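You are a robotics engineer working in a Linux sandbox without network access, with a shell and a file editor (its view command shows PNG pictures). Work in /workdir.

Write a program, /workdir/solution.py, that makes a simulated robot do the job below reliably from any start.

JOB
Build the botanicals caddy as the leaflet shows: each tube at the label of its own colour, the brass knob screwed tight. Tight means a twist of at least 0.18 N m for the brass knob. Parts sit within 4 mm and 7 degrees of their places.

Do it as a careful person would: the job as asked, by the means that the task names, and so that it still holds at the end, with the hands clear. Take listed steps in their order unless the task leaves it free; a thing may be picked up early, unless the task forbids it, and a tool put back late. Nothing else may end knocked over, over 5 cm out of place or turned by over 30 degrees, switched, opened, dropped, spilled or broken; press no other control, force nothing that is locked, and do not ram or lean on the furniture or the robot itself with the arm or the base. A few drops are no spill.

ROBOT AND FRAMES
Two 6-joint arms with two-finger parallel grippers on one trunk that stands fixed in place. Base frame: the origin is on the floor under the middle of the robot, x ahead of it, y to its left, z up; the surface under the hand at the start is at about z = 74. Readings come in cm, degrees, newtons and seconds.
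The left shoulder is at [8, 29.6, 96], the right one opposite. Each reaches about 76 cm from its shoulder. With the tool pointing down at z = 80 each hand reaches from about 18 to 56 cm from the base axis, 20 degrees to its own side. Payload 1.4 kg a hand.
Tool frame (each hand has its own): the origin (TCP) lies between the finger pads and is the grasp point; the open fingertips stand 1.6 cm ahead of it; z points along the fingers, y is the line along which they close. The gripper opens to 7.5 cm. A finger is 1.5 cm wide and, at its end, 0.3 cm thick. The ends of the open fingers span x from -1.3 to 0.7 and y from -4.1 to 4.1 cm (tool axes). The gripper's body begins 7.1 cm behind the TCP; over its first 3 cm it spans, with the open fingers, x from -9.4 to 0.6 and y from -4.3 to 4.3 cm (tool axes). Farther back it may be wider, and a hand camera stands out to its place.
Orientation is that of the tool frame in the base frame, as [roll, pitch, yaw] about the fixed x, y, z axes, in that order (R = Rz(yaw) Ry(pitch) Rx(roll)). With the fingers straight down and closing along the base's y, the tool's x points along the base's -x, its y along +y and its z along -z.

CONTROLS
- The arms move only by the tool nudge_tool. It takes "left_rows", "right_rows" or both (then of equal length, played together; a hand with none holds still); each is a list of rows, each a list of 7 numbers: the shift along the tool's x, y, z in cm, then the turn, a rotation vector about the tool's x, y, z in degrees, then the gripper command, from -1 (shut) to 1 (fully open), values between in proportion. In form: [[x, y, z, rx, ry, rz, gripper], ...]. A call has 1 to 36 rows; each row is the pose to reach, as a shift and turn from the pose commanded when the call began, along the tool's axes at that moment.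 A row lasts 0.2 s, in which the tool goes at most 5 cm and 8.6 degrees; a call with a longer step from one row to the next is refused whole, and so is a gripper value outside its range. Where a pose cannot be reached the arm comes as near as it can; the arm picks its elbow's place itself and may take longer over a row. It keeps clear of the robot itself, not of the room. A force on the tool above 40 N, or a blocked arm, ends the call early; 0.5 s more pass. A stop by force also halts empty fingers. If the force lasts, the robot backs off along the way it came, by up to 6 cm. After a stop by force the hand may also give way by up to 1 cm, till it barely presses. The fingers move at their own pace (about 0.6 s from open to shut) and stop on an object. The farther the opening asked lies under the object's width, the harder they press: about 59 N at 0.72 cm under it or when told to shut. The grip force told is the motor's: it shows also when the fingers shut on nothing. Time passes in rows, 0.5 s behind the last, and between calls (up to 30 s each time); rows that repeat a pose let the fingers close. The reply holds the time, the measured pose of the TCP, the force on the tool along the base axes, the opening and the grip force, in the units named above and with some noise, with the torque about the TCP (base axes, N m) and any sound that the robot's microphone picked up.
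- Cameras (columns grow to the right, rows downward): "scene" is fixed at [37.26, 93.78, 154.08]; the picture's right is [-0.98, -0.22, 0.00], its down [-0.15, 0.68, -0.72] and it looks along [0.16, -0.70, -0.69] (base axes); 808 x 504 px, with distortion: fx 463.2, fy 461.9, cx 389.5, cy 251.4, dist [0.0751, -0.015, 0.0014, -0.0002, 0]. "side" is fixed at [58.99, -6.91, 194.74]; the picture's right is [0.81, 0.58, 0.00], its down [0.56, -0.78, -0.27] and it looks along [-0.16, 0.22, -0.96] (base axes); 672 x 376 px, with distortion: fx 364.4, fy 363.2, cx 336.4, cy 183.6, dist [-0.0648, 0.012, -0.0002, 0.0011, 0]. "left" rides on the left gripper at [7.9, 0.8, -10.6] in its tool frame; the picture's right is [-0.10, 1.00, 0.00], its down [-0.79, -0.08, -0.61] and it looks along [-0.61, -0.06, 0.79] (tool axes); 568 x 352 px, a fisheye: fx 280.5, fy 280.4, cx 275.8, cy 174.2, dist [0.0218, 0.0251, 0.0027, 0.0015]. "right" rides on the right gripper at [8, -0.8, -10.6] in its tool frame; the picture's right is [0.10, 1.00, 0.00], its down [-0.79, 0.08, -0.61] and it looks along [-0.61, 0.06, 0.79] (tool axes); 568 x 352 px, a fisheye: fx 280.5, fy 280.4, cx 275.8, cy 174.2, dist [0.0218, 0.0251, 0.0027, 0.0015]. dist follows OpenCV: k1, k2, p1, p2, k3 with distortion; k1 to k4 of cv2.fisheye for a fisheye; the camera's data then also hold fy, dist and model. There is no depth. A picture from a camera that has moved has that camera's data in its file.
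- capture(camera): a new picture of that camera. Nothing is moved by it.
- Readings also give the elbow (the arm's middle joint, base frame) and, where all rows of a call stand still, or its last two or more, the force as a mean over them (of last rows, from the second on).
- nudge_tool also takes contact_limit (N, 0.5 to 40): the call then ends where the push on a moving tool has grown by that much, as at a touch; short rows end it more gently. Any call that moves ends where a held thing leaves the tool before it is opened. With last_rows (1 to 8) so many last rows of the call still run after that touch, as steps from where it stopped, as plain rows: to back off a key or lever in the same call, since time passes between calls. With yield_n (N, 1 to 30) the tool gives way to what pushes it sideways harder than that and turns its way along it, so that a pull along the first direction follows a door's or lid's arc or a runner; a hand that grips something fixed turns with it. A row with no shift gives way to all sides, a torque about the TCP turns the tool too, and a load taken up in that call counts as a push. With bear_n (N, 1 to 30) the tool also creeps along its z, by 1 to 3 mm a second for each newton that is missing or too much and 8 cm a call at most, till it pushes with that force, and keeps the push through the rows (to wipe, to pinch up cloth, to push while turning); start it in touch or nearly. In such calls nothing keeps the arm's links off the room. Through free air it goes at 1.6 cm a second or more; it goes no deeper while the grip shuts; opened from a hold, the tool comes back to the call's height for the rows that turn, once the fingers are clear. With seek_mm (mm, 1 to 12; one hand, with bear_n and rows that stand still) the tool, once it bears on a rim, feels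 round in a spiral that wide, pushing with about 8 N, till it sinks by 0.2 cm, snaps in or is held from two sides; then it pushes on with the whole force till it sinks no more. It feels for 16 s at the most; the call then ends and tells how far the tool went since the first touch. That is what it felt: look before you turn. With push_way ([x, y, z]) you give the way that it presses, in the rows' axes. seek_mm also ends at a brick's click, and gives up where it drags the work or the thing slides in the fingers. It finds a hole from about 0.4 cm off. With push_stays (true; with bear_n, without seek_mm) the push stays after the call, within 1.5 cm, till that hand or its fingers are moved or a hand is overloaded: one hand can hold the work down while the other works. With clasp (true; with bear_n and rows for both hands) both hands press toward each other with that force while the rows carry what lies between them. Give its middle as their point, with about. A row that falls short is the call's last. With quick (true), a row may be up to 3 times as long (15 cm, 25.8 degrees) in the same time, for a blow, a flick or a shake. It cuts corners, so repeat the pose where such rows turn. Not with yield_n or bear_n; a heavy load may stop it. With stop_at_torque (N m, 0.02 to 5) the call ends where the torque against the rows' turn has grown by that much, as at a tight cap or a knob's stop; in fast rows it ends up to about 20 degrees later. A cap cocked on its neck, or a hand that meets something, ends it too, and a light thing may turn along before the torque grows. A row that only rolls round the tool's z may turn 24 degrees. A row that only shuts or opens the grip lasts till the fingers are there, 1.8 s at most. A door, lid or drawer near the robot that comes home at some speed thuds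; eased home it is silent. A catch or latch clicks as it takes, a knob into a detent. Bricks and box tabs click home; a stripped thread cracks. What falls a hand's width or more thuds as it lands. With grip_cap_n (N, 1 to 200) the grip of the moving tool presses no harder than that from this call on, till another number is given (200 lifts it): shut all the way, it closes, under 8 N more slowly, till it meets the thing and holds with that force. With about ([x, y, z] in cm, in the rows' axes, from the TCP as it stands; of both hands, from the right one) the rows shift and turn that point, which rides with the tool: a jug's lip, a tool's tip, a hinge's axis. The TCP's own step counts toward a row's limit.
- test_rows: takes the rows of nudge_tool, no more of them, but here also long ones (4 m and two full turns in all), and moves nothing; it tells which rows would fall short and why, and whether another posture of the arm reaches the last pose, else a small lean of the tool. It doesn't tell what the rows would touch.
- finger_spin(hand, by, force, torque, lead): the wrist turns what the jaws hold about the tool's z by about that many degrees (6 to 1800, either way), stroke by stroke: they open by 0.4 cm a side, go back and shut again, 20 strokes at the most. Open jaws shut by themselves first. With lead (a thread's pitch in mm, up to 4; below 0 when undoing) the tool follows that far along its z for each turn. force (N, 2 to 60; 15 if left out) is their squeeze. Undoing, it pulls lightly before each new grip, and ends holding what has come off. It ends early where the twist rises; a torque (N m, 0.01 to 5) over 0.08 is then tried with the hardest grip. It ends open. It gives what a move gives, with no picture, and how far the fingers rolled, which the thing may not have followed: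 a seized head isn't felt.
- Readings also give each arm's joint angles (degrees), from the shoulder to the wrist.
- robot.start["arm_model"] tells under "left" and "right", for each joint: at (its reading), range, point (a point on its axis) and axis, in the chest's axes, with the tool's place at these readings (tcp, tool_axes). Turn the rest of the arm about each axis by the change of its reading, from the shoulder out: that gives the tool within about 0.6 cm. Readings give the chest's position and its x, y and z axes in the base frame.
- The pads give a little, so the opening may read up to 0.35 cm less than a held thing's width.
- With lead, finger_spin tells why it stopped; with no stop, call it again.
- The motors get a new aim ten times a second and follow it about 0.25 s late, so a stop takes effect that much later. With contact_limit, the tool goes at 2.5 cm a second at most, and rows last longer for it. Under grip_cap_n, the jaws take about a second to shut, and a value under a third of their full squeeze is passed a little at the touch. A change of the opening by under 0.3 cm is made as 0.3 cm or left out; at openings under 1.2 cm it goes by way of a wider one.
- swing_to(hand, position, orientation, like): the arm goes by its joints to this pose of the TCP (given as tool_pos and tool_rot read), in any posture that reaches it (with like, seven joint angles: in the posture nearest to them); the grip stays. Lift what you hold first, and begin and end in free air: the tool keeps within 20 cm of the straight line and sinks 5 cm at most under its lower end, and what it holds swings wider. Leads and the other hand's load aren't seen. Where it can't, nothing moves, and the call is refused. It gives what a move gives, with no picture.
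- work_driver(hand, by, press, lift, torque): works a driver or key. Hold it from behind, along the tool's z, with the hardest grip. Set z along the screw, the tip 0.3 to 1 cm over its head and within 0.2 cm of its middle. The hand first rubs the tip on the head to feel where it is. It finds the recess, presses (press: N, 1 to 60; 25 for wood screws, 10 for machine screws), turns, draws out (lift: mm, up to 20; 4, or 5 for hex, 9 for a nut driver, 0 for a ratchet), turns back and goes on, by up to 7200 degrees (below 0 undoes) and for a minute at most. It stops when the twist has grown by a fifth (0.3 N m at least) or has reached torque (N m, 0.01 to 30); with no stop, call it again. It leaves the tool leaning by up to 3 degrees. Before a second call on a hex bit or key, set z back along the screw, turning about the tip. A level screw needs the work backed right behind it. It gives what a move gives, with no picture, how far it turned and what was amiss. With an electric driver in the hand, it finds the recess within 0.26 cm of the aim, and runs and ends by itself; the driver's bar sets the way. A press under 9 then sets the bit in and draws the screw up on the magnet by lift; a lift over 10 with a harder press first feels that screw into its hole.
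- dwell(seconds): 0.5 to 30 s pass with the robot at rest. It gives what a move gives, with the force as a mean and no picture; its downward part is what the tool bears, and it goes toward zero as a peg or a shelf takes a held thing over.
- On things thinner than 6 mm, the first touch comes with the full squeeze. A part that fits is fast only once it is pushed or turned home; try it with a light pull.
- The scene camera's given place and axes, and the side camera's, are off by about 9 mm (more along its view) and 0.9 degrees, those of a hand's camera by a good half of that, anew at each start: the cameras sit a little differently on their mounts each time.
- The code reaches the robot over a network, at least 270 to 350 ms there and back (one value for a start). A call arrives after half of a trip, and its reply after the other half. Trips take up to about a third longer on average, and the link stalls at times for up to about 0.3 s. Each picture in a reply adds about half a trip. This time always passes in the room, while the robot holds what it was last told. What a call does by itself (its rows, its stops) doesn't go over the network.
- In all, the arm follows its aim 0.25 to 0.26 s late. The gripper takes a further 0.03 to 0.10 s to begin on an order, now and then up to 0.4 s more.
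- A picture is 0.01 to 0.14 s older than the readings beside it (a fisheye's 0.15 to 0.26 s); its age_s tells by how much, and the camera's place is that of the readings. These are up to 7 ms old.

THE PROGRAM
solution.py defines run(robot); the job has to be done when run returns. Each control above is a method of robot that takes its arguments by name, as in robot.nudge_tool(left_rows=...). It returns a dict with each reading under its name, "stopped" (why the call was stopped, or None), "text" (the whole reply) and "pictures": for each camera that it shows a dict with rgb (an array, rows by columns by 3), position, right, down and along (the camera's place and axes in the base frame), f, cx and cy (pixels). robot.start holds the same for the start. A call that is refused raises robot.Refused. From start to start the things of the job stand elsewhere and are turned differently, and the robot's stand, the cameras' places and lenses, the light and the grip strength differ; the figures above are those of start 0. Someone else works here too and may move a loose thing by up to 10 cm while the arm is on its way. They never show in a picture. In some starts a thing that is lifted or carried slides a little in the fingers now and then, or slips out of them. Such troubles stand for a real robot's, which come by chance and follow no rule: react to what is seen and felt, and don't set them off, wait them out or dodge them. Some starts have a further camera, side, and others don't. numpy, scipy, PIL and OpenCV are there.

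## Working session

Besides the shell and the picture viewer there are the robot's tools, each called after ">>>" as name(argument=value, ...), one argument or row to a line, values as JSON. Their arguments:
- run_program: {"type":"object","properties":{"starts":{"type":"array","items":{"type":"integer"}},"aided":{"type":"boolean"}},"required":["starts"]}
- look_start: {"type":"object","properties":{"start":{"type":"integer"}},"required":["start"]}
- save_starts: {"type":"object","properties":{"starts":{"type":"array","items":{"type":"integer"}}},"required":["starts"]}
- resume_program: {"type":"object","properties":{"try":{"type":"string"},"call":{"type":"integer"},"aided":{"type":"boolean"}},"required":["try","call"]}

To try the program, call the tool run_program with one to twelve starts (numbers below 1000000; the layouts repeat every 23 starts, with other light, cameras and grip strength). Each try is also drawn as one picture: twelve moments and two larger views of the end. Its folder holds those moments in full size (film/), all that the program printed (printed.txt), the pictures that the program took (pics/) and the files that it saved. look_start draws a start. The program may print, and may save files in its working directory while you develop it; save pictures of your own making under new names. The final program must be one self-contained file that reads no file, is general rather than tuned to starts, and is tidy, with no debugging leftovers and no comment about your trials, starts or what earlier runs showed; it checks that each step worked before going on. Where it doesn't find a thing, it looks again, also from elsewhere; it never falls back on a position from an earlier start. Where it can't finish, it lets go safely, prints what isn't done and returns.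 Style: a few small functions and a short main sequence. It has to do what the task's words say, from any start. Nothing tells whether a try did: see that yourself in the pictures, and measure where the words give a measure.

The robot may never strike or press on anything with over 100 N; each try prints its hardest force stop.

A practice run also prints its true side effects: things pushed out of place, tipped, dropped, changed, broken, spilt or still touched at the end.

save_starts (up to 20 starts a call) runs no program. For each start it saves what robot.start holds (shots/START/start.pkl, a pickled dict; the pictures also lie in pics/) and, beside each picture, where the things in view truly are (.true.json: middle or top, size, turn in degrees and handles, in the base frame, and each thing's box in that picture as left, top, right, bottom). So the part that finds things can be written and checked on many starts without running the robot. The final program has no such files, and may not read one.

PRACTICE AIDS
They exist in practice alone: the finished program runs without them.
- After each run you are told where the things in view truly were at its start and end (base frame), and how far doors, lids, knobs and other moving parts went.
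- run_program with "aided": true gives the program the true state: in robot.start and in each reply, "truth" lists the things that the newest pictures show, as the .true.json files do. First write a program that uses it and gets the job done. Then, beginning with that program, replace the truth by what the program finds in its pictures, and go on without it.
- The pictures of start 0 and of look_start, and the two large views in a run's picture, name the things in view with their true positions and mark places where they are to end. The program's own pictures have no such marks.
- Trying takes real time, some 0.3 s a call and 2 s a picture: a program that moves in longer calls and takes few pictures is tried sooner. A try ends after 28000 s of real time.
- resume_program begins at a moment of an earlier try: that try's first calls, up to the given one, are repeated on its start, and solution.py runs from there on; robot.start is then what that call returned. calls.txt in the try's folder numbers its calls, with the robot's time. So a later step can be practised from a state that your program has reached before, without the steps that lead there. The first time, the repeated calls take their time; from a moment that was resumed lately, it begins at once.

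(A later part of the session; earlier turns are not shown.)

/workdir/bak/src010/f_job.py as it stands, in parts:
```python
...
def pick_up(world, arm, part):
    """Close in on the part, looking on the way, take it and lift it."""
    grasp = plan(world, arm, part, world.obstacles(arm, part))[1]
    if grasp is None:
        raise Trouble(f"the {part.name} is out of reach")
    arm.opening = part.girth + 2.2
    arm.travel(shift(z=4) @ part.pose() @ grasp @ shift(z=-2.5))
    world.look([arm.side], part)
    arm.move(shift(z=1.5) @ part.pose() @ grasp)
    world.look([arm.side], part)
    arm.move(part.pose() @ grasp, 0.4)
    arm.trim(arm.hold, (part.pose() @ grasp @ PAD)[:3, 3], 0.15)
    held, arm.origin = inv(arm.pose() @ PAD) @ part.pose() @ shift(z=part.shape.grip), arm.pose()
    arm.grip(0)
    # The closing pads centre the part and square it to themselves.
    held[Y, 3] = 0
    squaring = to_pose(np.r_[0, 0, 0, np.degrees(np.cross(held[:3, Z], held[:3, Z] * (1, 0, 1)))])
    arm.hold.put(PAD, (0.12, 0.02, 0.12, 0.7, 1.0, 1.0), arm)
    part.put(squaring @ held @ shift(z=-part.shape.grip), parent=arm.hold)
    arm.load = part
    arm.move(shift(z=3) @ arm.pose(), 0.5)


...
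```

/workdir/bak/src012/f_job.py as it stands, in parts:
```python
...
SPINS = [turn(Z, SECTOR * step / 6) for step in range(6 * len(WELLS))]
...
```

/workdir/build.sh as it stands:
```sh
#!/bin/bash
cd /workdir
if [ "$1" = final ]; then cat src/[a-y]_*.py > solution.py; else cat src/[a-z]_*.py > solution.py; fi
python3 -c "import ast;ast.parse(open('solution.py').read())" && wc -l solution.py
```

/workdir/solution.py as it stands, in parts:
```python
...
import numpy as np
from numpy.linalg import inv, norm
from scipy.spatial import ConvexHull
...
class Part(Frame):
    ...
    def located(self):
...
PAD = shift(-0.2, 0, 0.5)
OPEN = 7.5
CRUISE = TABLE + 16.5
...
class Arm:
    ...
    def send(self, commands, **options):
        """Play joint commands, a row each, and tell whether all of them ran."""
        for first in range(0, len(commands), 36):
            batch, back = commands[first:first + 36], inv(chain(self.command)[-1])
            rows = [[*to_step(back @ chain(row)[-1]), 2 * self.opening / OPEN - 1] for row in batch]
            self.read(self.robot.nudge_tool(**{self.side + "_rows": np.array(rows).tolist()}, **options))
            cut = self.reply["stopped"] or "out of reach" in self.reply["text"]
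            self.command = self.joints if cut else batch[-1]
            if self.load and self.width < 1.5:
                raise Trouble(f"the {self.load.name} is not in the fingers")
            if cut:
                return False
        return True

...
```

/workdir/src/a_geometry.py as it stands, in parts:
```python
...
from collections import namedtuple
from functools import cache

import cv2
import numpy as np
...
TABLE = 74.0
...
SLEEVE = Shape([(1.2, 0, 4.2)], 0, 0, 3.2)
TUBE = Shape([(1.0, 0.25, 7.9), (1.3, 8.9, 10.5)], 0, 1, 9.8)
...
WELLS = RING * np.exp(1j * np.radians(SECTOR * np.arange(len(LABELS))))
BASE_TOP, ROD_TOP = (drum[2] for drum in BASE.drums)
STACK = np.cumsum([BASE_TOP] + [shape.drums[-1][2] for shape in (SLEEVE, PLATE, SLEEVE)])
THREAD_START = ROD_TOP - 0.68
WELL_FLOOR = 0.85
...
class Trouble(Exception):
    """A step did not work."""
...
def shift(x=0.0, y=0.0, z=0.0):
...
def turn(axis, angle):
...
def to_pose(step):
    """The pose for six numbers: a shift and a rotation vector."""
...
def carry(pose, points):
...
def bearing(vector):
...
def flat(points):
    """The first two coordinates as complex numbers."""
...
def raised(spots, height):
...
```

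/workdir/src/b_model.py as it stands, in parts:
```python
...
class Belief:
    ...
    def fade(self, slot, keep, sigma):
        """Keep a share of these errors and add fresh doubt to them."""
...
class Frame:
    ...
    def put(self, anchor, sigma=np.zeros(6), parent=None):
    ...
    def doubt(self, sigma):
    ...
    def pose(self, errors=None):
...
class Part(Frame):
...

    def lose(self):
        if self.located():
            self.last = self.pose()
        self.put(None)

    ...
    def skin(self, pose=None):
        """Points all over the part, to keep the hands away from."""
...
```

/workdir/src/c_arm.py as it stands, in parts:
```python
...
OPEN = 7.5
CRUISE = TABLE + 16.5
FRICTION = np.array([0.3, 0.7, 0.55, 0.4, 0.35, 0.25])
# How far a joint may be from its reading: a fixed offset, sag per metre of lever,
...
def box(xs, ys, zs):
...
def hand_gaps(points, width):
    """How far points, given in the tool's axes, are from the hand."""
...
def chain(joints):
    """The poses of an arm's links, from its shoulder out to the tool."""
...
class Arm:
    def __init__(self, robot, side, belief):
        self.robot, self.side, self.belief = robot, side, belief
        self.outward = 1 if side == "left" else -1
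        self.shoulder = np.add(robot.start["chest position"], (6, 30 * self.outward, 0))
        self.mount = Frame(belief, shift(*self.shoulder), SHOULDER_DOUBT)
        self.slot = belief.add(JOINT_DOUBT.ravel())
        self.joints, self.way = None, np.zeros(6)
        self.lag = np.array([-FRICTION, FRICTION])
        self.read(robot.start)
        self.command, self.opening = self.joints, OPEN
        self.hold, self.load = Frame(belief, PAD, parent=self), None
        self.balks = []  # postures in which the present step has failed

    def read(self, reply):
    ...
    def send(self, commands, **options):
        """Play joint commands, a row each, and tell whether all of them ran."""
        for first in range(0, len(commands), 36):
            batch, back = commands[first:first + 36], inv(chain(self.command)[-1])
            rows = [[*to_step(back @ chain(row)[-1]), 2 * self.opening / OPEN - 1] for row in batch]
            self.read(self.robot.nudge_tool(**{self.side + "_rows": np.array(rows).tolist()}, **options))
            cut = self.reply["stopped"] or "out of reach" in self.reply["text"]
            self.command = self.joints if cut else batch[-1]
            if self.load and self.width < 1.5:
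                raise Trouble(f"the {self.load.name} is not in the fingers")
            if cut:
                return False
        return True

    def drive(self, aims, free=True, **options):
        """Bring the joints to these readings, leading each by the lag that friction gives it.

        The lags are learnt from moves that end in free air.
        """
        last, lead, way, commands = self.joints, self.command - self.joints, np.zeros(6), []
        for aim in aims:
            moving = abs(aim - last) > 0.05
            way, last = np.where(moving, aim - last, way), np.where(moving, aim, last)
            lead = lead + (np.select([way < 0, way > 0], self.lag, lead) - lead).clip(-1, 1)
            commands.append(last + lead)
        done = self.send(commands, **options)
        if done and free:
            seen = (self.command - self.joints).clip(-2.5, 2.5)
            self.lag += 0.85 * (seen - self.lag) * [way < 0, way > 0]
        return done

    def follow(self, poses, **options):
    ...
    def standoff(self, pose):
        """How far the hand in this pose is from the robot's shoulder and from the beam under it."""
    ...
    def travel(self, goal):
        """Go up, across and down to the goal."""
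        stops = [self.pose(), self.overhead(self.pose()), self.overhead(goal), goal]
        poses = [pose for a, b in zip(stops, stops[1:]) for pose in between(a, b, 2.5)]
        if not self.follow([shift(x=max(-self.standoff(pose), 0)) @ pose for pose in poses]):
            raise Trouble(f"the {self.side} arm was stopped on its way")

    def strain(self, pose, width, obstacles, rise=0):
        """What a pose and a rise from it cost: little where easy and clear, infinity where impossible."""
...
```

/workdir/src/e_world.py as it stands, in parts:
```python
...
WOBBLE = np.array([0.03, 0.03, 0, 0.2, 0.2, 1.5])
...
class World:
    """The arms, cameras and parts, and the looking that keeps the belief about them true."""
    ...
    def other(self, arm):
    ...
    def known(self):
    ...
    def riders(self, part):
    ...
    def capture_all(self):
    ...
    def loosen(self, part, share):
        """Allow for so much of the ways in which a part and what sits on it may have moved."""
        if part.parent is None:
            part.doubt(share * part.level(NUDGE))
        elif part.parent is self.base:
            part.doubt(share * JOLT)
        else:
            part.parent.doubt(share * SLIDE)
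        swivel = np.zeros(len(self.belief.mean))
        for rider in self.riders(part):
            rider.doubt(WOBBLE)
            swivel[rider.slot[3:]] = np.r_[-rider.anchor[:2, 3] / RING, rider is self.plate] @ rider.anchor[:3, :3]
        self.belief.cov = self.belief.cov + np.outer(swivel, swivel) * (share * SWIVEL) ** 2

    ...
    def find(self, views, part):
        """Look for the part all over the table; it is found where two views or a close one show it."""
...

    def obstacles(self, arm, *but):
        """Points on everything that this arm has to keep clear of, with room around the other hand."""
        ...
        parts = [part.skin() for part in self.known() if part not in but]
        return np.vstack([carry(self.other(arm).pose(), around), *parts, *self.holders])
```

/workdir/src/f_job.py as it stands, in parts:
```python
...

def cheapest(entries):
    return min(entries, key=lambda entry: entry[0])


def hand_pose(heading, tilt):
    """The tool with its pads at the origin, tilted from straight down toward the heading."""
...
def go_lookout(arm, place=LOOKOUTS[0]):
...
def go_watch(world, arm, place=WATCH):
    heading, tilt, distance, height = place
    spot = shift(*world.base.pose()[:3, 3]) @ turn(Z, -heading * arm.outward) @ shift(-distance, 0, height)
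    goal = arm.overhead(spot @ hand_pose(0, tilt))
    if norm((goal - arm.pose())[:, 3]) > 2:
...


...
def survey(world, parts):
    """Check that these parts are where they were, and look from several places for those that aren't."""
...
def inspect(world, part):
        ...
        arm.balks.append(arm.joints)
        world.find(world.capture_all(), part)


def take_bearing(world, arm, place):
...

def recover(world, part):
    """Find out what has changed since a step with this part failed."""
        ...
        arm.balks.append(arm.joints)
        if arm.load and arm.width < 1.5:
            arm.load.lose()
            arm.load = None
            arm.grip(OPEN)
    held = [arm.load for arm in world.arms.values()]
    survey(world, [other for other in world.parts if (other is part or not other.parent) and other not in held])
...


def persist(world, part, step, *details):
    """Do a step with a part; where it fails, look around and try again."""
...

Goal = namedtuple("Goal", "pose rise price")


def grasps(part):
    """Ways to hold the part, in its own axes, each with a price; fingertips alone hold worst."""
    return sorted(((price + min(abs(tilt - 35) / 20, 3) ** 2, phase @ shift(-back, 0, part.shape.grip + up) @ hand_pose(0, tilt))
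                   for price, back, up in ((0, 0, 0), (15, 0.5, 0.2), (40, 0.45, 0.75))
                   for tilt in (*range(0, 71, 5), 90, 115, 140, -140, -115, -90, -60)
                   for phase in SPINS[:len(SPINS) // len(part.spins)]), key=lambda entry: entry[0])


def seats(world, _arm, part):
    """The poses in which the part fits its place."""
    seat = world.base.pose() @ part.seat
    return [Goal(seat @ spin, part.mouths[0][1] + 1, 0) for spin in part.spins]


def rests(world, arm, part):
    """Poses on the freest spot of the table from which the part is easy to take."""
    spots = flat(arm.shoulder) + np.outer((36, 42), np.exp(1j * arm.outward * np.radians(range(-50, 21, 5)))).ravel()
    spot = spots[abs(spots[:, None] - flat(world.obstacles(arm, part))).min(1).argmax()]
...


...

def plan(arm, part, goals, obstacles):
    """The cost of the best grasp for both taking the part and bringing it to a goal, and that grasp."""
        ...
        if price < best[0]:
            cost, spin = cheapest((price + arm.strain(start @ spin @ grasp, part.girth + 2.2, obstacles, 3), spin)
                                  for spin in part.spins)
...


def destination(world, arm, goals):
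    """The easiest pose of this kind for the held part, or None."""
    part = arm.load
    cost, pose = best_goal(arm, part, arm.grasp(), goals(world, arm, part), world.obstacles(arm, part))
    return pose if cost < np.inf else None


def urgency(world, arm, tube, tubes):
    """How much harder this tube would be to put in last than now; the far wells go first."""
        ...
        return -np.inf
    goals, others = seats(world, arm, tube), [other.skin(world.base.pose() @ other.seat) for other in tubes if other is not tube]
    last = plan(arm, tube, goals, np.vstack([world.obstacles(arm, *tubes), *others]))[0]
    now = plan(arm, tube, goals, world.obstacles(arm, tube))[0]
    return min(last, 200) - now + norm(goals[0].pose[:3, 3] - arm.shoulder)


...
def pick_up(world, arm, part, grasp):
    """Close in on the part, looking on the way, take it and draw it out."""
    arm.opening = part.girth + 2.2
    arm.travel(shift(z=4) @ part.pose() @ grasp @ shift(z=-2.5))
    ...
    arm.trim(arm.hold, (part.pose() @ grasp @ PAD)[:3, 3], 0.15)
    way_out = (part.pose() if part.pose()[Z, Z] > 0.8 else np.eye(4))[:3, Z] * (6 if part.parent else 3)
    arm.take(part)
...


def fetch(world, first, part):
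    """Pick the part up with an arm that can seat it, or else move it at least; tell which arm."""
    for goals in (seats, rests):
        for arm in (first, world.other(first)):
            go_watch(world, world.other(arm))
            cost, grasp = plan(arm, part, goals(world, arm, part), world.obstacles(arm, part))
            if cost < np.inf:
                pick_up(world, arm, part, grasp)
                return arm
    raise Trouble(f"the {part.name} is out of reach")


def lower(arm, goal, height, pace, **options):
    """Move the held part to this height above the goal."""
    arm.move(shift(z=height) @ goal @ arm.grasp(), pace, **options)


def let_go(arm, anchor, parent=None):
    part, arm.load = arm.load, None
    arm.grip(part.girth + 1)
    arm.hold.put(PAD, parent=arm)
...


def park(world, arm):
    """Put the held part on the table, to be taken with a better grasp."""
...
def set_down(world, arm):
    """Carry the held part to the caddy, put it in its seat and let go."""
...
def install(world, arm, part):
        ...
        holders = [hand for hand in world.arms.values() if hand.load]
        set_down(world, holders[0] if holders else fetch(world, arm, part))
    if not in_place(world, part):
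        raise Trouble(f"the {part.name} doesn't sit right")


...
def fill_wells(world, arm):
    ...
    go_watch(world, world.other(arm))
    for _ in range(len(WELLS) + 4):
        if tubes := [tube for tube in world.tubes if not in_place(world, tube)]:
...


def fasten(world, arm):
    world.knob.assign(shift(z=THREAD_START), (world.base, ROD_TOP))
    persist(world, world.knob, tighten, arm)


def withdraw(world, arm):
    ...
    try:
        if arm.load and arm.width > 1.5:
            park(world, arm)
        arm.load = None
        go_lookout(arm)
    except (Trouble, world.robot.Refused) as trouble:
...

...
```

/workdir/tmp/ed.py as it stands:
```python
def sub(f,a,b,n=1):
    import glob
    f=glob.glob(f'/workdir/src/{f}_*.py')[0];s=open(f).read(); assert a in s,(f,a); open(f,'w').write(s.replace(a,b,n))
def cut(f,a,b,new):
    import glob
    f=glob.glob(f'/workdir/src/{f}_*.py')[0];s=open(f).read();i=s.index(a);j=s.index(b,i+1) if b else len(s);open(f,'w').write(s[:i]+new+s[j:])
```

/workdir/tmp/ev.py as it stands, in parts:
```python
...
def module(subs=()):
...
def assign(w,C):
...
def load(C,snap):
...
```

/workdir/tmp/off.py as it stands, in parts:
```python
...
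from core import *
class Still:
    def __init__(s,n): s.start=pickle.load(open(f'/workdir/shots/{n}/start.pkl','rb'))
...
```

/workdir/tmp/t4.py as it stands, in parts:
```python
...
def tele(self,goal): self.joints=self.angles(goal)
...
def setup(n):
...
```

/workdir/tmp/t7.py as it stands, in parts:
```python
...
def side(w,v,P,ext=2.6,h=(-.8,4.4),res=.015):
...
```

View /workdir/tmp/a.png

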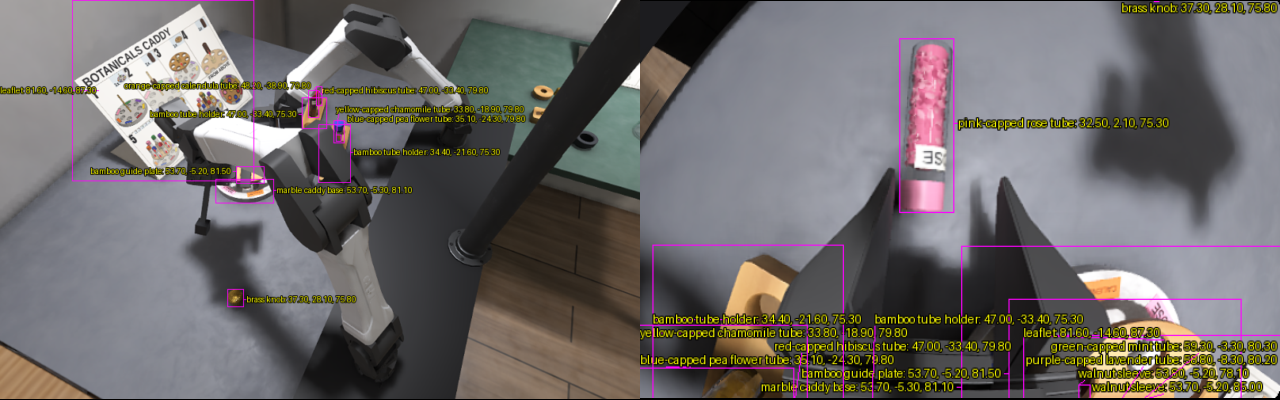

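```bash
cd /workdir/tmp; cat > d2.py <<'E'
from ev import *
C=module();s=next(s for s in pickle.load(open('snaps/019_start137.pkl','rb')) if s['n']==262);w,V,p=load(C,s)
start,ops=pickle.load(open('/workdir/runs/019_start137/ops.pkl','rb'));R={}
for o in ops:
    if o[0]=='read': R[o[1]]=o[2]
    if o[0]=='capture' and o[3]==269: break
for k in R: w.arms[k].read(R[k])
a=w.arms['right'];print(a.pose(),a.joints)
for q in w.known():
    P=C.carry(inv(a.pose()),q.skin());g=C.hand_gaps(P,a.width)
    if g.min()<8: print(q.name,g.min().round(2),P[g.argmin()])
print([C.carry(a.mount.pose(),c[:3,3]) for c in C.chain(a.joints)])
print(C.inv(a.pose())@a.mount.pose()@C.chain(a.joints)[3][:,3])
E
python3 d2.py
```

```text
[[-0.49  0.8  -0.33 36.84]
 [ 0.63  0.59  0.51 -1.27]
 [ 0.61  0.04 -0.79 80.99]
 [ 0.    0.    0.    1.  ]] [ 25.23  50.64  72.72  65.74 -35.51  73.64]
base 3.64 [-13.04   3.84  -3.5 ]
guide plate 0.19 [-9.59  4.11 -6.95]
blue tube 7.88 [-12.42 -12.88 -13.26]
yellow tube 5.7 [ -8.37 -10.7  -10.07]
pink tube 2.65 [-1.58 -0.88  4.25]
sleeve 5.89 [-11.4   10.89  -7.16]
sleeve 5.87 [-10.05  10.87  -9.13]
[array([  5.86, -30.6 ,  95.92]), array([  7.67, -29.75,  95.92]), array([ 26.1 , -20.94, 112.64]), array([ 45.18, -12.05,  98.76]), array([ 44.14, -12.6 ,  91.45]), array([ 44.14, -12.6 ,  91.45]), array([35.89, -2.08, 80.6 ])]
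[ -0.06   1.01 -22.37   1.  ]
```

```bash
cd /workdir/tmp; cat t4.py; grep -h PLAN ../runs/01[2-6]*/log.txt ../runs/020*/log.txt | awk '{for(i=1;i<=NF;i++) if($i=="cost") print $(i+1)}' | sort -rn | head -20 | tr '\n' ' '; cat > e4.py <<'E'
from ed import *
sub('e','''            rider.doubt(WOBBLE)
''','''            self.belief.fade(rider.slot[3:], 1 - share, 1.5 * share * rider.freedom[3:])
            rider.doubt(WOBBLE)
''')
sub('e','''        return np.vstack([carry(self.other(arm).pose(), around), *parts, *self.holders])''','''        overhang = [self.plate.skin() - (0, 0, drop) for drop in (1.5, 3) if self.plate in self.riders(self.base)]
        return np.vstack([carry(self.other(arm).pose(), around), *parts, *overhang, *self.holders])''')
sub('c','''        self.lag = np.array([-FRICTION, FRICTION])
        self.read(robot.start)
        self.command, self.opening = self.joints, OPEN
''','''        self.read(robot.start)
        self.command, self.opening = self.joints, OPEN
        self.lag, self.adrift = FRICTION.copy(), False
''')
sub('c','FRICTION = np.array([0.3, 0.7, 0.55, 0.4, 0.35, 0.25])','FRICTION = np.outer((-1, 1), (0.3, 0.7, 0.55, 0.4, 0.35, 0.25))')
sub('c','''            self.command = self.joints if cut else batch[-1]
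''','''            self.command, self.adrift = (self.joints, True) if cut else (batch[-1], self.adrift)
''')
sub('c','''    def drive(self''','''    def realign(self):
        """Rows count from the last command, which a stop leaves in doubt: set it outright."""
        readings = [self.reply[f"{self.side}_{name}"] for name in ("tool_pos", "tool_rot", "joint angles")]
        self.adrift = False
        self.read(self.robot.swing_to(hand=self.side, **dict(zip(("position", "orientation", "like"), readings))))
        self.command, self.lag = self.joints, FRICTION.copy()

    def drive(self''')
sub('c','''        if not self.follow([shift(x=max(-self.standoff(pose), 0)) @ pose for pose in poses]):
''','''        arrived = self.follow([shift(x=max(-self.standoff(pose), 0)) @ pose for pose in poses])
        if self.adrift:
            self.realign()
        if not arrived:
''')
E
grep -q 'def realign' ../src/c_arm.py || python3 e4.py
```

```text
from off import *
from multiprocessing import Pool
def tele(self,goal): self.joints=self.angles(goal)
Arm.travel=tele
def setup(n):
    r=Still(n);w=World(r);T=truth(n)+truth((n+23) if n+23<40 else n)
    for p in w.parts: p.put(true_pose(p,T))
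    w.sleeves[1].name='upper sleeve';w.sleeves[1].put(true_pose(w.sleeves[1],T))
    core.survey=lambda *a:None;take_stock(w);return w
def one(n):
    w=setup(n);t0=time.time()
    L,R=w.arms.values();s=['%2d'%n]
    def inst(w,arm,p):
        go_watch(w,w.other(arm))
        c,g=plan(arm,p,seats(w,arm,p),w.obstacles(arm,p))
        s.append(' %s:NONE'%p.name[:2] if g is None else ' %s:%.0f/%.0f'%(p.name[:2],c,np.degrees(np.arctan2(-g[2,0],-g[2,2]))))
        p.put(p.seat,parent=w.base)
    def tight(w,a):
        inst(w,a,w.knob);go_lookout(R);t,h=widest_swing(w,a);s.append(' sw %d/%d'%(t,np.ptp(h)))
    core.install=inst;core.tighten=tight;core.persist=lambda w,p,f,*a:f(w,*a)
    try: stack_rod(w,L);fill_wells(w,R);fasten(w,L)
    except Trouble as e: s.append(' '+str(e))
    return ''.join(s)+' %.0fs'%(time.time()-t0)
if __name__=='__main__':
  with Pool(2) as P:
    for s in P.imap(one,[int(a) for a in sys.argv[1:]] or range(23)): print(s,flush=True)
20.6 15.6 14.4 11.2 10.9 10.6 10.1 10.0 9.4 9.2 9.1 8.9 8.7 8.7 8.7 8.7 8.6 7.7 7.7 7.6 
```

```bash
cd /workdir/tmp; cat > e5.py <<'E'
from ed import *
cut('f','def rests(','def plan(','''def rests(world, _arm, part):
    """Poses on free spots of the table, the cheaper the easier to seat from: upright, or foot away from an arm."""
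    spots, goals = (np.arange(26, 52, 5)[:, None] + 1j * np.arange(-40, 41, 5)).ravel(), []
    clutter = np.vstack([*(other.skin() for other in world.known() if other is not part), *world.holders])
    room = abs(spots[:, None] - flat(clutter)).min(1)
    for _ in range(4):
        spot, price = shift(*raised(spots[room.argmax()], TABLE)), (20 / room.max()) ** 2
        room[abs(spots - flat(spot[:, 3])) < 14] *= 0.1
        if part.shape is not TUBE:
            goals += [Goal(spot @ spin, 3, price) for spin in SPINS]
        for heading in () if part.shape.hole else range(0, 360, 20):
            lying = spot @ shift(z=part.girth / 2) @ turn(Z, heading) @ turn(Y, 90) @ shift(*-part.middle)
            askew = min(abs(np.angle(flat(lying[:, Z]) / flat(arm.shoulder - spot[:3, 3]), deg=True))
                        for arm in world.arms.values() if norm(arm.shoulder - spot[:3, 3]) < 60)
            goals += [Goal(lying @ spin, 3, price + 2 + (askew / 25) ** 2) for spin in SPINS[::3]]
    return sorted(goals, key=lambda goal: goal.price)


def best_goal(arm, part, grasp, goals, obstacles):
    """The cost and pose of the goal that is easiest with this grasp; None if there is none."""
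    best = (np.inf, None)
    for pose, rise, price in goals:
        if price < best[0]:
            best = cheapest([best, (price + arm.strain(pose @ grasp, part.girth + 1, obstacles, rise), pose)])
    return best


''')
cut('f','    cost, pose = best_goal(arm, part, arm.grasp()','def urgency','''    return best_goal(arm, part, arm.grasp(), goals(world, arm, part), world.obstacles(arm, part))[1]


''')
cut('f','def fetch(','def lower(','''def fetch(world, first, part):
    """Pick the part up to seat it, or to lay it down better first, and tell which arm has it."""
    detour = 1 + len(first.balks) / 3 if part.pose()[Z, Z] < 0.8 else 100
    best = (np.inf, None, None)
    for price, goals, arm in ((0, seats, first), (3, seats, world.other(first)),
                              (5, rests, first), (6, rests, world.other(first))):
        if price * detour < best[0]:
            cost, grasp = plan(arm, part, goals(world, arm, part), world.obstacles(arm, part))
            best = cheapest([best, (price * detour + cost, arm, grasp)])
    _, arm, grasp = best
    if arm is None:
        raise Trouble(f"the {part.name} is out of reach")
    pick_up(world, arm, part, grasp)
    return arm


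''')
sub('f','''        set_down(world, holders[0] if holders else fetch(world, arm, part))
''','''        set_down(world, holders[0] if holders else fetch(world, arm, part))
        go_watch(world, world.other(arm))
''')
sub('f','''    persist(world, world.knob, tighten, arm)''','''    go_watch(world, world.other(arm))
    persist(world, world.knob, tighten, arm)''')
sub('f','''        world.find(world.capture_all(), part)
''','''        world.find(world.capture_all(), part)
        go_lookout(arm)
''')
E
grep -q 'detour' ../src/f_job.py || python3 e5.py
cat > t14.py <<'E'
"""planner-only simulation of recovering fallen parts"""
from t4 import *
core.Arm.move=lambda s,g,*a,**k:tele(s,g) or True
core.Arm.trim=lambda *a:None
def grip(s,o): s.opening=o;s.width=round(max(o,2.4),1)
core.Arm.grip=grip;core.World.look=lambda *a:[];core.enter=lambda *a:True;core.inspect=lambda *a:None;core.print=lambda *a:None
_plan,_pick,_dest=core.plan,core.pick_up,core.park
def one(k):
    rng=np.random.default_rng(k);w=setup(k%23);L,R=w.arms.values();t0=time.time()
    core.survey=lambda w,p:[go_lookout(a) for a in w.arms.values()]
    for p,h in zip((w.sleeves[0],w.plate,w.sleeves[1],w.knob),(*STACK[:3],THREAD_START)): p.assign(shift(z=h),(w.base,ROD_TOP))
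    for t,q in zip(w.tubes,WELLS): t.assign(shift(q.real,q.imag,WELL_FLOOR),(w.plate,STACK[1]+.6),(w.base,BASE_TOP))
    order=[w.sleeves[0],w.plate,w.sleeves[1],*sorted(w.tubes,key=lambda t:-norm((w.base.pose()@t.seat)[:3,3]-R.shoulder)),w.knob]
    i=rng.choice([0,2,3,4,5,6,7,8,9,10,10,10]);p=order[i]
    for q in order[:i]: q.put(q.seat,parent=w.base)
    clutter=np.vstack([*(o.skin() for o in w.parts if o is not p),*w.holders]);home=p.pose()[:2,3]
    while 1:
        f=rng.random();xy=home*f+(1-f)*w.base.pose()[:2,3]+rng.normal(size=2)*4;h=rng.uniform(90,270 if p.shape is SLEEVE else 450)
        flip=p is w.knob and rng.random()<.3
        P=shift(*xy,74+(1.75 if flip else p.girth/2))@turn(Z,h)@turn(Y,180 if flip else 90)@shift(*-p.middle)
        if abs(flat(p.skin(P))[:,None]-flat(clutter)).min()>1.3 and norm(xy-w.base.pose()[:2,3])>10: break
    p.put(P);s=['%d %s%s%s h%.0f:'%(k,p.name[:3],'^'*flip,xy.round(),h)];costs={}
    def plan(arm,*a): r=_plan(arm,*a);costs[id(r[1])]=r;return r
    def pick(w,arm,p,g): s.append(' %s%.0f/%.0f'%(arm.side[0],costs[id(g)][0],np.degrees(np.arctan2(-g[2,0],-g[2,2]))));_pick(w,arm,p,g)
    core.plan=plan;core.pick_up=pick;core.survey(w,0)
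    try: persist(w,p,install,R if p.shape is TUBE else L,p)
    except Trouble as e: s.append(' FAIL')
    return ''.join(s)+' %.0fs'%(time.time()-t0)
if __name__=='__main__':
  with Pool(2) as P:
    for s in P.imap(one,[int(a) for a in sys.argv[1:]] or range(60)): print(s,end=' | ',flush=True)
E
OMP_NUM_THREADS=1 timeout 570 python3 t14.py 2>&1 | tail -20
```

```text
    result = (True, func(*args, **kwds))
                    ~~~~^^^^^^^^^^^^^^^
  File "/workdir/tmp/t14.py", line 26, in one
    try: persist(w,p,install,R if p.shape is TUBE else L,p)
         ~~~~~~~^^^^^^^^^^^^^^^^^^^^^^^^^^^^^^^^^^^^^^^^^^^
  File "/workdir/tmp/core.py", line 999, in persist
    except (Trouble, world.robot.Refused) as trouble:
                     ^^^^^^^^^^^^^^^^^^^
AttributeError: 'Still' object has no attribute 'Refused'
"""

The above exception was the direct cause of the following exception:

Traceback (most recent call last):
  File "/workdir/tmp/t14.py", line 31, in <module>
    for s in P.imap(one,[int(a) for a in sys.argv[1:]] or range(60)): print(s,end=' | ',flush=True)
             ~~~~~~^^^^^^^^^^^^^^^^^^^^^^^^^^^^^^^^^^^^^^^^^^^^^^^^^
AttributeError: 'Still' object has no attribute 'Refused'
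```

```bash
cd /workdir/tmp; grep -q Refused off.py || sed -i 's/^class Still:/class Still:\n    Refused=KeyError/' off.py; OMP_NUM_THREADS=1 timeout 570 python3 t14.py 2>&1 | tail -20
```

```text
0 kno[62. 20.] h427: l47/90 2s | 1 ora[48. -8.] h360: r60/115 r19/50 5s | 2 kno[67. 39.] h157: FAIL 16s | 3 kno[64. 17.] h411: FAIL 15s | 4 red[ 48. -16.] h170: FAIL 17s | 5 red[ 52. -19.] h404: FAIL 21s | 6 ora[41. -6.] h333: r24/90 2s | 7 kno[56. 35.] h198: l31/-60 1s | 8 pur[ 64. -11.] h122: FAIL 21s | 9 ora[60. -7.] h217: FAIL 17s | 10 kno[70. 15.] h434: FAIL 15s | 11 upp[66. 16.] h117: FAIL 17s | 12 blu[ 44. -12.] h312: r50/-115 r55/-115 r60/-115 r65/-115 r30/50 15s | 13 kno[64. 30.] h118: l19/50 1s | 14 upp[65. 16.] h174: FAIL 15s | 15 kno^[49. 32.] h296: FAIL 14s | 16 pin[ 51. -19.] h118: FAIL 31s | 17 yel[ 52. -15.] h312: r38/90 2s | 18 kno[67. 22.] h439: FAIL 16s | 19 blu[43. -8.] h113: r19/60 3s | 20 kno^[57. 24.] h237: FAIL 14s | 21 pur[57. -6.] h447: FAIL 20s | 22 kno[45. 22.] h290: l12/65 3s | 23 sle[47. 31.] h219: l45/-90 l53/-90 r50/90 r19/50 8s | 24 pur[ 62. -10.] h351: r67/140 r30/70 4s | 25 yel[ 40. -12.] h305: r45/-90 l27/70 6s | 26 kno[59. 18.] h153: l36/-60 l26/-90 l29/-115 l35/-90 r34/90 9s | 27 sle[38. 34.] h143: l31/50 2s | 28 blu[ 50. -11.] h144: r45/90 2s | 29 kno^[52. 28.] h137: FAIL 14s | 30 upp[48. 21.] h231: l29/55 3s | 31 gre[ 52. -10.] h237: FAIL 16s | 32 kno[55. 29.] h337: l37/115 l10/50 3s | 33 kno[68. 11.] h302: l68/140 l13/55 3s | 34 sle[69. 16.] h177: FAIL 16s | 35 upp[52. 25.] h107: l24/50 2s | 36 pur[63. -9.] h268: FAIL 17s | 37 upp[61. 21.] h147: FAIL 14s | 38 gre[ 34. -11.] h232: l41/90 2s | 39 kno[62.  9.] h299: l58/140 l11/50 3s | 40 red[ 66. -23.] h329: FAIL 13s | 41 pin[ 47. -25.] h434: r37/70 2s | 42 upp[59. 43.] h113: l39/65 2s |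 43 yel[ 39. -17.] h448: r19/65 3s | 44 ora[62. -3.] h411: FAIL 14s | 45 kno[46. 16.] h274: l13/70 3s | 46 blu[ 55. -10.] h257: FAIL 19s | 47 upp[70. 18.] h146: FAIL 17s | 48 upp[55. 28.] h207: l48/-90 l53/-90 r46/90 6s | 49 sle[50. 37.] h93: l22/50 1s | 50 kno[47. 30.] h175: l26/-90 l32/-60 3s | 51 pur[ 52. -11.] h360: l82/140 l22/45 6s | 52 kno[53. 31.] h288: l17/90 2s | 53 kno[60. 28.] h128: l33/-60 1s | 54 blu[ 55. -31.] h142: r46/-90 r32/50 6s | 55 kno[54. 44.] h267: l14/50 1s | 56 blu[49. -8.] h309: r29/90 3s | 57 sle[59. 15.] h161: FAIL 16s | 58 yel[ 46. -11.] h331: r61/115 r17/50 6s | 59 kno^[68. 29.] h157: FAIL 14s | 
```

```bash
cd /workdir/tmp; cat > e6.py <<'E'
from ed import *
cut('f','def grasps(','def seats(','''def grasps(part):
    """Ways to hold the part, in its own axes, each with a price; fingertips alone hold worst.

    One that has fallen may also be taken askew, a long one lower down and a short one by its ends.
    """
    tilts, spots = range(0, 71, 5), [(0, shift(z=part.shape.grip))]
    if not part.upright():
        tilts = *range(-165, -30, 15), *range(45, 71, 5), *range(75, 166, 15)
        spots += [(10, shift(z=part.shape.grip) @ turn(X, skew)) for skew in (-25, 25)]
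        others = [shift(z=2.5), shift(z=6)] if part.shape is TUBE else [shift(*part.middle) @ turn(X, end) for end in (-90, 90)]
        spots += [(15 + abs(skew) / 2.5, spot @ turn(X, skew)) for spot in others for skew in (-25, 0, 25)]
    return sorted(((price + extra + min(abs(tilt - 35) / 20, 3) ** 2, phase @ spot @ shift(-back, 0, up) @ hand_pose(0, tilt))
                   for price, back, up in ((0, 0, 0), (15, 0.5, 0.2), (40, 0.45, 0.75)) for extra, spot in spots
                   for tilt in tilts for phase in SPINS[:len(SPINS) // len(part.spins)]), key=lambda entry: entry[0])


''')
sub('f','shift(-back, 0, up) @ hand_pose(0, tilt))','shift(-np.copysign(back, tilt), 0, up) @ hand_pose(0, tilt))')
sub('b','''    def lose(self):''','''    def upright(self):
        return self.pose()[Z, Z] > 0.8

    def lose(self):''')
sub('f','1 + len(first.balks) / 3 if part.pose()[Z, Z] < 0.8 else 100','100 if part.upright() else 1 + len(first.balks) / 3')
sub('f','part.pose() if part.pose()[Z, Z] > 0.8 else','part.pose() if part.upright() else')
sub('f','''def plan(arm''','''def gape(part, grasp):
    """How wide the fingers open for this grasp."""
    return round(part.girth + 2.2 + 2 * abs(grasp[Z, Y]), 1)


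def plan(arm''')
sub('f','arm.strain(start @ spin @ grasp, part.girth + 2.2,','arm.strain(start @ spin @ grasp, gape(part, grasp),')
sub('f','arm.opening = part.girth + 2.2','arm.opening = gape(part, grasp)')
sub('f','arm.grip(part.girth + 1)','arm.grip(arm.width + 1.1)')
sub('c','''        squaring = to_pose(np.r_[0, 0, 0, np.degrees(np.cross(held[:3, Z], held[:3, Z] * (1, 0, 1)))])''','''        square = held[:3, Z] * ((1, 0, 1) if abs(held[Y, Z]) < 0.7 else (0, 1, 0))
        squaring = to_pose(np.r_[0, 0, 0, np.degrees(np.cross(held[:3, Z], square / norm(square)))])''')
E
grep -q 'def gape' ../src/f_job.py || python3 e6.py
sed -i "s/    try: persist(w,p,install/    def rec(w,p):\n        if not w.arms['left'].balks.append(L.joints) and len(s)<=len(L.balks): raise IndexError\n        R.balks.append(R.joints);core.survey(w,0)\n    core.recover=rec\n    try: persist(w,p,install/; s/except Trouble as e: s.append(' FAIL')/except (Trouble,IndexError) as e: s.append(' FAIL')/" t14.py
OMP_NUM_THREADS=1 timeout 570 python3 t14.py 2 3 4 5 8 9 10 11 12 14 15 16 18 20 21 23 26 29 31 34 36 37 40 44 46 47 57 59 2>&1 | tail -20
```

```text
2 kno[67. 39.] h157: l23/-45 8s | 3 kno[64. 17.] h411: l40/45 18s | 4 red[ 48. -16.] h170: r47/55 13s | 5 red[ 52. -19.] h404: r62/90 22s | 8 pur[ 64. -11.] h122: r86/-45 r28/50 35s | 9 ora[60. -7.] h217: r47/-45 l17/50 25s | 10 kno[70. 15.] h434: l40/45 16s | 11 upp[66. 16.] h117: l44/-45 11s | 12 blu[ 44. -12.] h312: r31/60 18s | 14 upp[65. 16.] h174: l34/-45 l10/50 11s | 15 kno^[49. 32.] h296: FAIL 15s | 16 pin[ 51. -19.] h118: r72/-75 l26/75 52s | 18 kno[67. 22.] h439: l39/45 16s | 20 kno^[57. 24.] h237: FAIL 16s | 21 pur[57. -6.] h447: r74/135 l26/50 40s | 23 sle[47. 31.] h219: l37/-45 13s | 26 kno[59. 18.] h153: l22/-45 l8/40 11s | 29 kno^[52.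 28.] h137: FAIL 16s | 31 gre[ 52. -10.] h237: r63/-90 r36/-135 r43/-120 r45/-135 r54/75 97s | 34 sle[69. 16.] h177: l35/-45 9s | 36 pur[63. -9.] h268: FAIL 17s | 37 upp[61. 21.] h147: l35/-45 l10/50 16s | 40 red[ 66. -23.] h329: FAIL 14s | 44 ora[62. -3.] h411: r65/135 l36/-135 l38/-105 l44/-135 l43/-120 l40/-60 l43/-45 l47/-60 l31/50 152s | 46 blu[ 55. -10.] h257: r48/75 15s | 47 upp[70. 18.] h146: l37/-45 10s | 57 sle[59. 15.] h161: l35/-45 12s | 59 kno^[68. 29.] h157: FAIL 16s | 
```

```bash
cd /workdir/tmp; cat > e7.py <<'E'
from ed import *
cut('f','def grasps(','def destination(','''def grasps(part):
    """Ways to hold the part, in its own axes: a price, and the tool's pose before and after it shuts.

    Fingertips alone hold worst. A fallen part may also be taken askew, by its body or by its ends.
    """
    tilts, skews, spots = range(0, 71, 5), [0], [(0, shift(z=part.shape.grip) @ spin) for spin in SPINS[:len(SPINS) // len(part.spins)]]
    if not part.upright():
        tilts, skews = (*range(-150, -30, 15), *range(45, 71, 5), *range(75, 151, 15)), (0, -25, 25)
        spots += [(15, shift(z=4 + 2 * end) if part.shape is TUBE else shift(*part.middle) @ turn(X, 90 * end))
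                  for end in (-1, 1)]
    hands = [(55 * back ** 2 + min(abs(tilt - 35) / 20, 3) ** 2, hand_pose(0, tilt) @ shift(z=-back))
             for tilt in tilts for back in (0, 0.45, 0.85)]
    return by_price((price + extra + abs(skew) / 3, spot @ turn(X, skew) @ hand, spot @ hand)
                    for price, hand in hands for extra, spot in spots for skew in skews)


def seats(world, part):
    """The poses in which the part fits its place."""
    seat = world.base.pose() @ part.seat
    return [Goal(0, seat @ spin, part.mouths[0][1] + 1) for spin in part.spins]


def rests(world, part):
    """Poses on free spots of the table, priced by how hard an arm would find it to seat the part from there."""
    clutter, goals = world.clutter(part), []
    for arm, side in product(world.arms.values(), (-55, -25, 5)):
        spots = flat(arm.shoulder) + np.outer((34, 39, 44), np.exp(1j * arm.outward * np.radians(side + np.arange(-15, 16, 5)))).ravel()
        room = abs(spots[:, None] - flat(clutter)).min(1)
        spot, price = raised(spots[room.argmax()], TABLE), (20 / room.max()) ** 2
        if part.shape is not TUBE:
            goals += [Goal(price, shift(*spot) @ spin, 3) for spin in SPINS]
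        if not part.shape.hole:
            slanted = shift(z=part.shape.grip) @ hand_pose(0, 50)
            price += 2 + min(best_goal(arm, part, slanted, seats(world, part), clutter)[0], 30)
            lying = turn(Z, bearing(arm.shoulder - spot)) @ turn(Y, 90) @ shift(-part.girth / 2, 0, -part.middle[Z])
            goals += [Goal(price + (askew / 25) ** 2, shift(*spot) @ turn(Z, askew) @ lying @ spin, 3)
                      for askew in range(-125, 126, 25) for spin in SPINS[::3]]
    return by_price(goals)


def best_goal(arm, part, grasp, goals, obstacles, limit=np.inf):
    """The cost and pose of the goal that is easiest with this grasp, with no finger under the part."""
    best = (limit, None)
    for price, pose, rise in goals:
        if price < best[0] and abs((pose @ grasp)[Z, Y]) < 0.5:
            best = cheapest([best, (price + arm.strain(pose @ grasp, part.girth + 1, obstacles, rise), pose)])
    return best


def gape(part, grasp):
    """How wide the fingers open for this grasp."""
    return round(part.girth + 2.2 + 2 * abs(grasp[Z, Y]), 1)


def plan(arm, part, goals, obstacles, limit=np.inf):
    """The cost of the best grasp for both taking the part and bringing it to a goal, and that grasp."""
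    start, best = part.pose(), (limit, None)
    for price, grasp, held in grasps(part):
        if price < best[0]:
            cost, spin = cheapest((price + arm.strain(start @ spin @ grasp, gape(part, grasp), obstacles, 3), spin)
                                  for spin in part.spins)
            if cost < best[0]:
                rest, goal = best_goal(arm, part, held, goals, obstacles, best[0] - cost)
                if goal is not None:
                    best = cost + rest, spin @ grasp
    return best


''')
sub('f','"pose rise price"','"price pose rise"')
sub('f','goals(world, arm, part), world.obstacles(arm, part))[1]','goals(world, part), world.obstacles(arm, part))[1]')
sub('f','seats(world, arm, tube)','seats(world, tube)')
sub('f','''            cost, grasp = plan(arm, part, goals(world, arm, part), world.obstacles(arm, part))
            best = cheapest([best, (price * detour + cost, arm, grasp)])
''','''            cost, grasp = plan(arm, part, goals(world, part), world.obstacles(arm, part), best[0] - price * detour)
            if grasp is not None:
                best = price * detour + cost, arm, grasp
''')
sub('f','''def cheapest(entries):
    return min(entries, key=lambda entry: entry[0])
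''','''def by_price(entries):
    return sorted(entries, key=lambda entry: entry[0])


def cheapest(entries):
    return by_price(entries)[0]
''')
sub('a','from functools import cache\n','from functools import cache\nfrom itertools import product\n')
cut('e','    def obstacles(',None,'''    def clutter(self, *but):
        """Points on the parts and holders, and under the plate's overhang."""
        overhang = [self.plate.skin() - (0, 0, drop) for drop in (1.5, 3) if self.plate in self.riders(self.base)]
        return np.vstack([part.skin() for part in self.known() if part not in but] + overhang + self.holders)

    def obstacles(self, arm, *but):
        """Points on everything that this arm has to keep clear of, with room around the other hand."""
        around = np.array(box(range(-12, 13, 2), range(-10, 11, 2), range(-28, 5, 2)))
        around = around[abs(hand_gaps(around, OPEN) - 1.5) < 1]
        return np.r_[carry(self.other(arm).pose(), around), self.clutter(*but)]


''')
E
grep -q 'def by_price' ../src/f_job.py || python3 e7.py
sed -i 's/seats(w,arm,p)/seats(w,p)/' t4.py
OMP_NUM_THREADS=1 timeout 570 python3 t14.py 2 3 4 10 11 14 15 18 20 23 26 29 31 34 36 44 47 59 2>&1 | tail -20
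```

```text
2 kno[67. 39.] h157: l23/-45 4s | 3 kno[64. 17.] h411: l40/50 l23/-45 l44/40 19s | 4 red[ 48. -16.] h170: r43/50 9s | 10 kno[70. 15.] h434: l44/45 l26/55 16s | 11 upp[66. 16.] h117: l49/-45 9s | 14 upp[65. 16.] h174: l35/-45 l53/50 10s | 15 kno^[49. 32.] h296: l81/-135 l13/50 15s | 18 kno[67. 22.] h439: l40/45 l25/-45 l1/40 19s | 20 kno^[57. 24.] h237: l77/-135 l38/-105 l31/-60 36s | 23 sle[47. 31.] h219: l36/55 7s | 26 kno[59. 18.] h153: l22/-45 l44/40 7s | 29 kno^[52. 28.] h137: l77/135 l17/90 16s | 31 gre[ 52. -10.] h237: r60/-90 r40/-45 22s | 34 sle[69. 16.] h177: l40/-45 6s | 36 pur[63. -9.] h268: r106/75 r21/50 18s | 44 ora[62. -3.] h411: r79/120 l52/-105 l34/-90 l40/-60 l47/-60 l31/45 69s | 47 upp[70. 18.] h146: l43/-45 7s | 59 kno^[68. 29.] h157: l80/-135 l13/50 16s | 
```

```bash
cd /workdir/tmp; cat > e8.py <<'E'
from ed import *
cut('f','def rests(','def best_goal(','''def free_spots(arm, clutter):
    """The freest spots of the table inward, ahead and outward of the arm, each with a price."""
    for side in (-55, -25, 5):
        ways = np.exp(1j * arm.outward * np.radians(side + np.arange(-15, 16, 5)))
        spots = flat(arm.shoulder) + np.outer((30, 35, 40), ways).ravel()
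        room = abs(spots[:, None] - flat(clutter)).min(1)
        yield (20 / room.max()) ** 2, shift(*raised(spots[room.argmax()], TABLE))


def rests(world, part):
    """Poses on the table, priced by how hard an arm would find it to seat the part from there."""
    clutter, slanted, goals = world.clutter(part), shift(z=part.shape.grip) @ hand_pose(0, 55), []
    for arm in world.arms.values():
        seating = best_goal(arm, part, slanted, seats(world, part), clutter, 30)[0]
        for price, spot in free_spots(arm, clutter):
            goals += [Goal(price, spot @ spin, 3) for spin in SPINS if part.shape is not TUBE]
            for heading in () if part.shape.hole else SPINS[::2]:
                lying = spot @ heading @ turn(Y, 90) @ shift(-part.girth / 2, 0, -part.middle[Z])
                taking = min(arm.strain(lying @ slanted, gape(part, slanted), clutter, 3), 30)
                goals += [Goal(price + taking + seating, lying @ spin, 3) for spin in SPINS[::3]]
    return by_price(goals)


''')
sub('a','from itertools import product\n','')
E
grep -q 'def free_spots' ../src/f_job.py || python3 e8.py
OMP_NUM_THREADS=1 timeout 575 python3 t14.py 2>&1 | sed -E 's/\[[^]]*\] h[0-9]+//g' | tail -20
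```

```text
0 kno: l45/45 r9/55 13s | 1 ora: r57/90 12s | 2 kno: l24/-45 4s | 3 kno: l44/50 l9/50 13s | 4 red: r43/50 9s | 5 red: r58/90 12s | 6 ora: r22/75 2s | 7 kno: l24/-45 4s | 8 pur: r89/90 r16/55 16s | 9 ora: r65/-45 l19/50 21s | 10 kno: l45/45 l10/55 14s | 11 upp: l49/-45 9s | 12 blu: r29/60 5s | 13 kno: l19/50 2s | 14 upp: l36/-45 l6/50 10s | 15 kno^: l80/135 l9/55 14s | 16 pin: r52/90 r16/55 16s | 17 yel: r35/90 7s | 18 kno: l44/45 l9/50 12s | 19 blu: r19/60 2s | 20 kno^: l81/-135 l11/50 16s | 21 pur: r84/120 l16/50 23s | 22 kno: l12/65 1s | 23 sle: l36/55 7s | 24 pur: r67/135 r16/55 15s | 25 yel: r34/70 7s | 26 kno: l23/-45 l4/40 7s | 27 sle: l29/50 5s | 28 blu: r36/75 8s | 29 kno^: l81/135 r13/50 17s | 30 upp: l27/55 4s | 31 gre: r79/-90 r18/50 20s | 32 kno: l35/90 7s | 33 kno: l57/135 l9/55 13s | 34 sle: l40/-45 7s | 35 upp: l24/50 3s | 36 pur: r112/75 r18/50 18s | 37 upp: l36/-45 l6/50 14s | 38 gre: r37/45 8s | 39 kno: l47/135 l9/55 14s | 40 red: r116/-120 r18/50 15s | 41 pin: r32/90 6s | 42 upp: l45/90 9s | 43 yel: r19/65 2s | 44 ora: r76/135 r16/55 18s | 45 kno: l13/70 1s | 46 blu: r46/75 10s | 47 upp: l38/-45 7s | 48 upp: l37/-45 9s | 49 sle: l22/50 2s | 50 kno: l23/-45 5s | 51 pur: r63/120 r17/55 16s | 52 kno: l17/75 2s | 53 kno: l26/50 3s | 54 blu: r55/-90 r19/50 14s | 55 kno: l14/50 1s | 56 blu: r29/90 5s | 57 sle: l40/-45 8s | 58 yel: r40/90 9s | 59 kno^: l80/-135 l11/50 16s | 
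```

```bash
cd /workdir/tmp; cat > e9.py <<'E'
from ed import *
cut('f','    seat = world.base.pose() @ part.seat\n','def free_spots','''    return [Goal(0, world.base.pose() @ part.seat @ spin, part.mouths[0][1] + 1)
            for spin in part.spins if world.base.located()]


''')
sub('f','''def recover(world, part):''','''def free_hand(arm):
    """Give up a load that has slipped out, and open fingers that are shut without one."""
    if arm.load and arm.width < EMPTY:
        arm.load.lose()
        arm.load = None
    if not arm.load and not arm.opening:
        arm.grip(5)


def recover(world, part):''')
sub('f','''        if arm.load and arm.width < 1.5:
            arm.load.lose()
            arm.load = None
            arm.grip(OPEN)
''','''        free_hand(arm)
''')
sub('f','''        if arm.load and arm.width > 1.5:
            park(world, arm)
        arm.load = None
''','''        free_hand(arm)
        if arm.load:
            park(world, arm)
''')
sub('c','self.width < 1.5','self.width < EMPTY')
sub('c','OPEN = 7.5','EMPTY, OPEN = 1.5, 7.5')
sub('f','''    heading, tilt, distance, height = place
''','''    heading, tilt, distance, height = place
    distance += min(len(arm.balks), 4)
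''')
sub('f','''        set_down(world, holders[0] if holders else fetch(world, arm, part))
        go_watch(world, world.other(arm))
''','''        if not holders and abs(flat((world.other(arm).pose() - world.base.pose())[:, 3])) < 12:
            go_watch(world, world.other(arm))
        set_down(world, holders[0] if holders else fetch(world, arm, part))
''')
sub('f','''    go_watch(world, world.other(arm))
    persist(world, world.knob''','''    persist(world, world.knob''')
sub('f','''    go_watch(world, world.other(arm))
    for _ in range(len(WELLS)''','''    for _ in range(len(WELLS)''')
sub('f','world.obstacles(arm, *tubes)','world.clutter(*tubes)')
sub('f','goals, world.obstacles(arm, tube))[0]','goals, world.clutter(tube))[0]')
sub('f','''        except (Trouble, world.robot.Refused) as trouble:
            print(f"Looking''','''        except (Trouble, LinAlgError, world.robot.Refused) as trouble:
            print(f"Looking''')
sub('a','import inv, norm','import LinAlgError, inv, norm')
E
grep -q 'def free_hand' ../src/f_job.py || python3 e9.py
OMP_NUM_THREADS=1 timeout 575 python3 t4.py 2>&1 | sed -E 's/ [a-z]{2}:[0-9]\/[0-9]+//g' | tr '\n' '|'; cd ..; ./build.sh; echo "DROP = dict(tube=.25, knob=.8, sleeve=.4, plate=.4)" >> solution.py
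```

```text
 0 sw 20/110 7s| 1 sw 20/110 6s| 2 sw 45/110 6s| 3 bl:10/60 sw 60/110 9s| 4 sw 30/110 5s| 5 sw 20/110 6s| 6 sw 20/110 7s| 7 sw 30/110 6s| 8 sw 20/110 5s| 9 sw 40/110 7s|10 or:11/60 pi:17/65 sw 65/80 12s|11 up:57/60 sw 20/110 7s|12 sw 20/110 5s|13 sw 30/110 6s|14 pi:10/55 sw 60/90 8s|15 sw 20/110 5s|16 sw 25/110 6s|17 gu:10/50 pi:11/60 sw 65/80 10s|18 sw 55/110 7s|19 sw 30/110 7s|20 sw 25/110 8s|21 sw 20/110 6s|22 sw 55/110 7s|1476 solution.py
```

```bash
cd /workdir; tail -1 solution.py; grep -h 'PLAN.*sleeve' runs/010_start57/log.txt runs/012_start103/log.txt; cd tmp; python3 - <<'E'
from t4 import *
w=setup(11);L,R=w.arms.values()
for p in w.parts: print(p.name,p.pose()[:2,3],end='; ')
for p in w.sleeves:
    p.assign(shift(z=2),(w.base,ROD_TOP));print(plan(L,p,seats(w,p),w.clutter(p))[0],plan(L,p,seats(w,p),w.clutter(p,w.plate))[0])
E
```

```text
DROP = dict(tube=.25, knob=.8, sleeve=.4, plate=.4)
  31   83.5 PLAN left sleeve cost 21.7 tilt 60
  75  170.2 PLAN left sleeve cost 0.0 tilt 35
  86  202.6 PLAN left sleeve cost 0.0 tilt 35
  31   82.8 PLAN left sleeve cost 20.6 tilt 60
  80  172.1 PLAN left sleeve cost 0.0 tilt 35
base [45.3  5. ]; guide plate [56.4 27.8]; blue tube [ 51.3 -23.4]; red tube [71.3 -9. ]; yellow tube [ 48.5 -18.5]; purple tube [73.1 -3.7]; green tube [ 45.7 -13.7]; pink tube [ 54.1 -28.2]; orange tube [ 69.6 -14.3]; sleeve [60.9 15.9]; upper sleeve [77.9 30.5]; knob [59.7 41.9]; 0.5843699643451182 0.5843699643451182
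56.90151431885458 22.455387635469403
```

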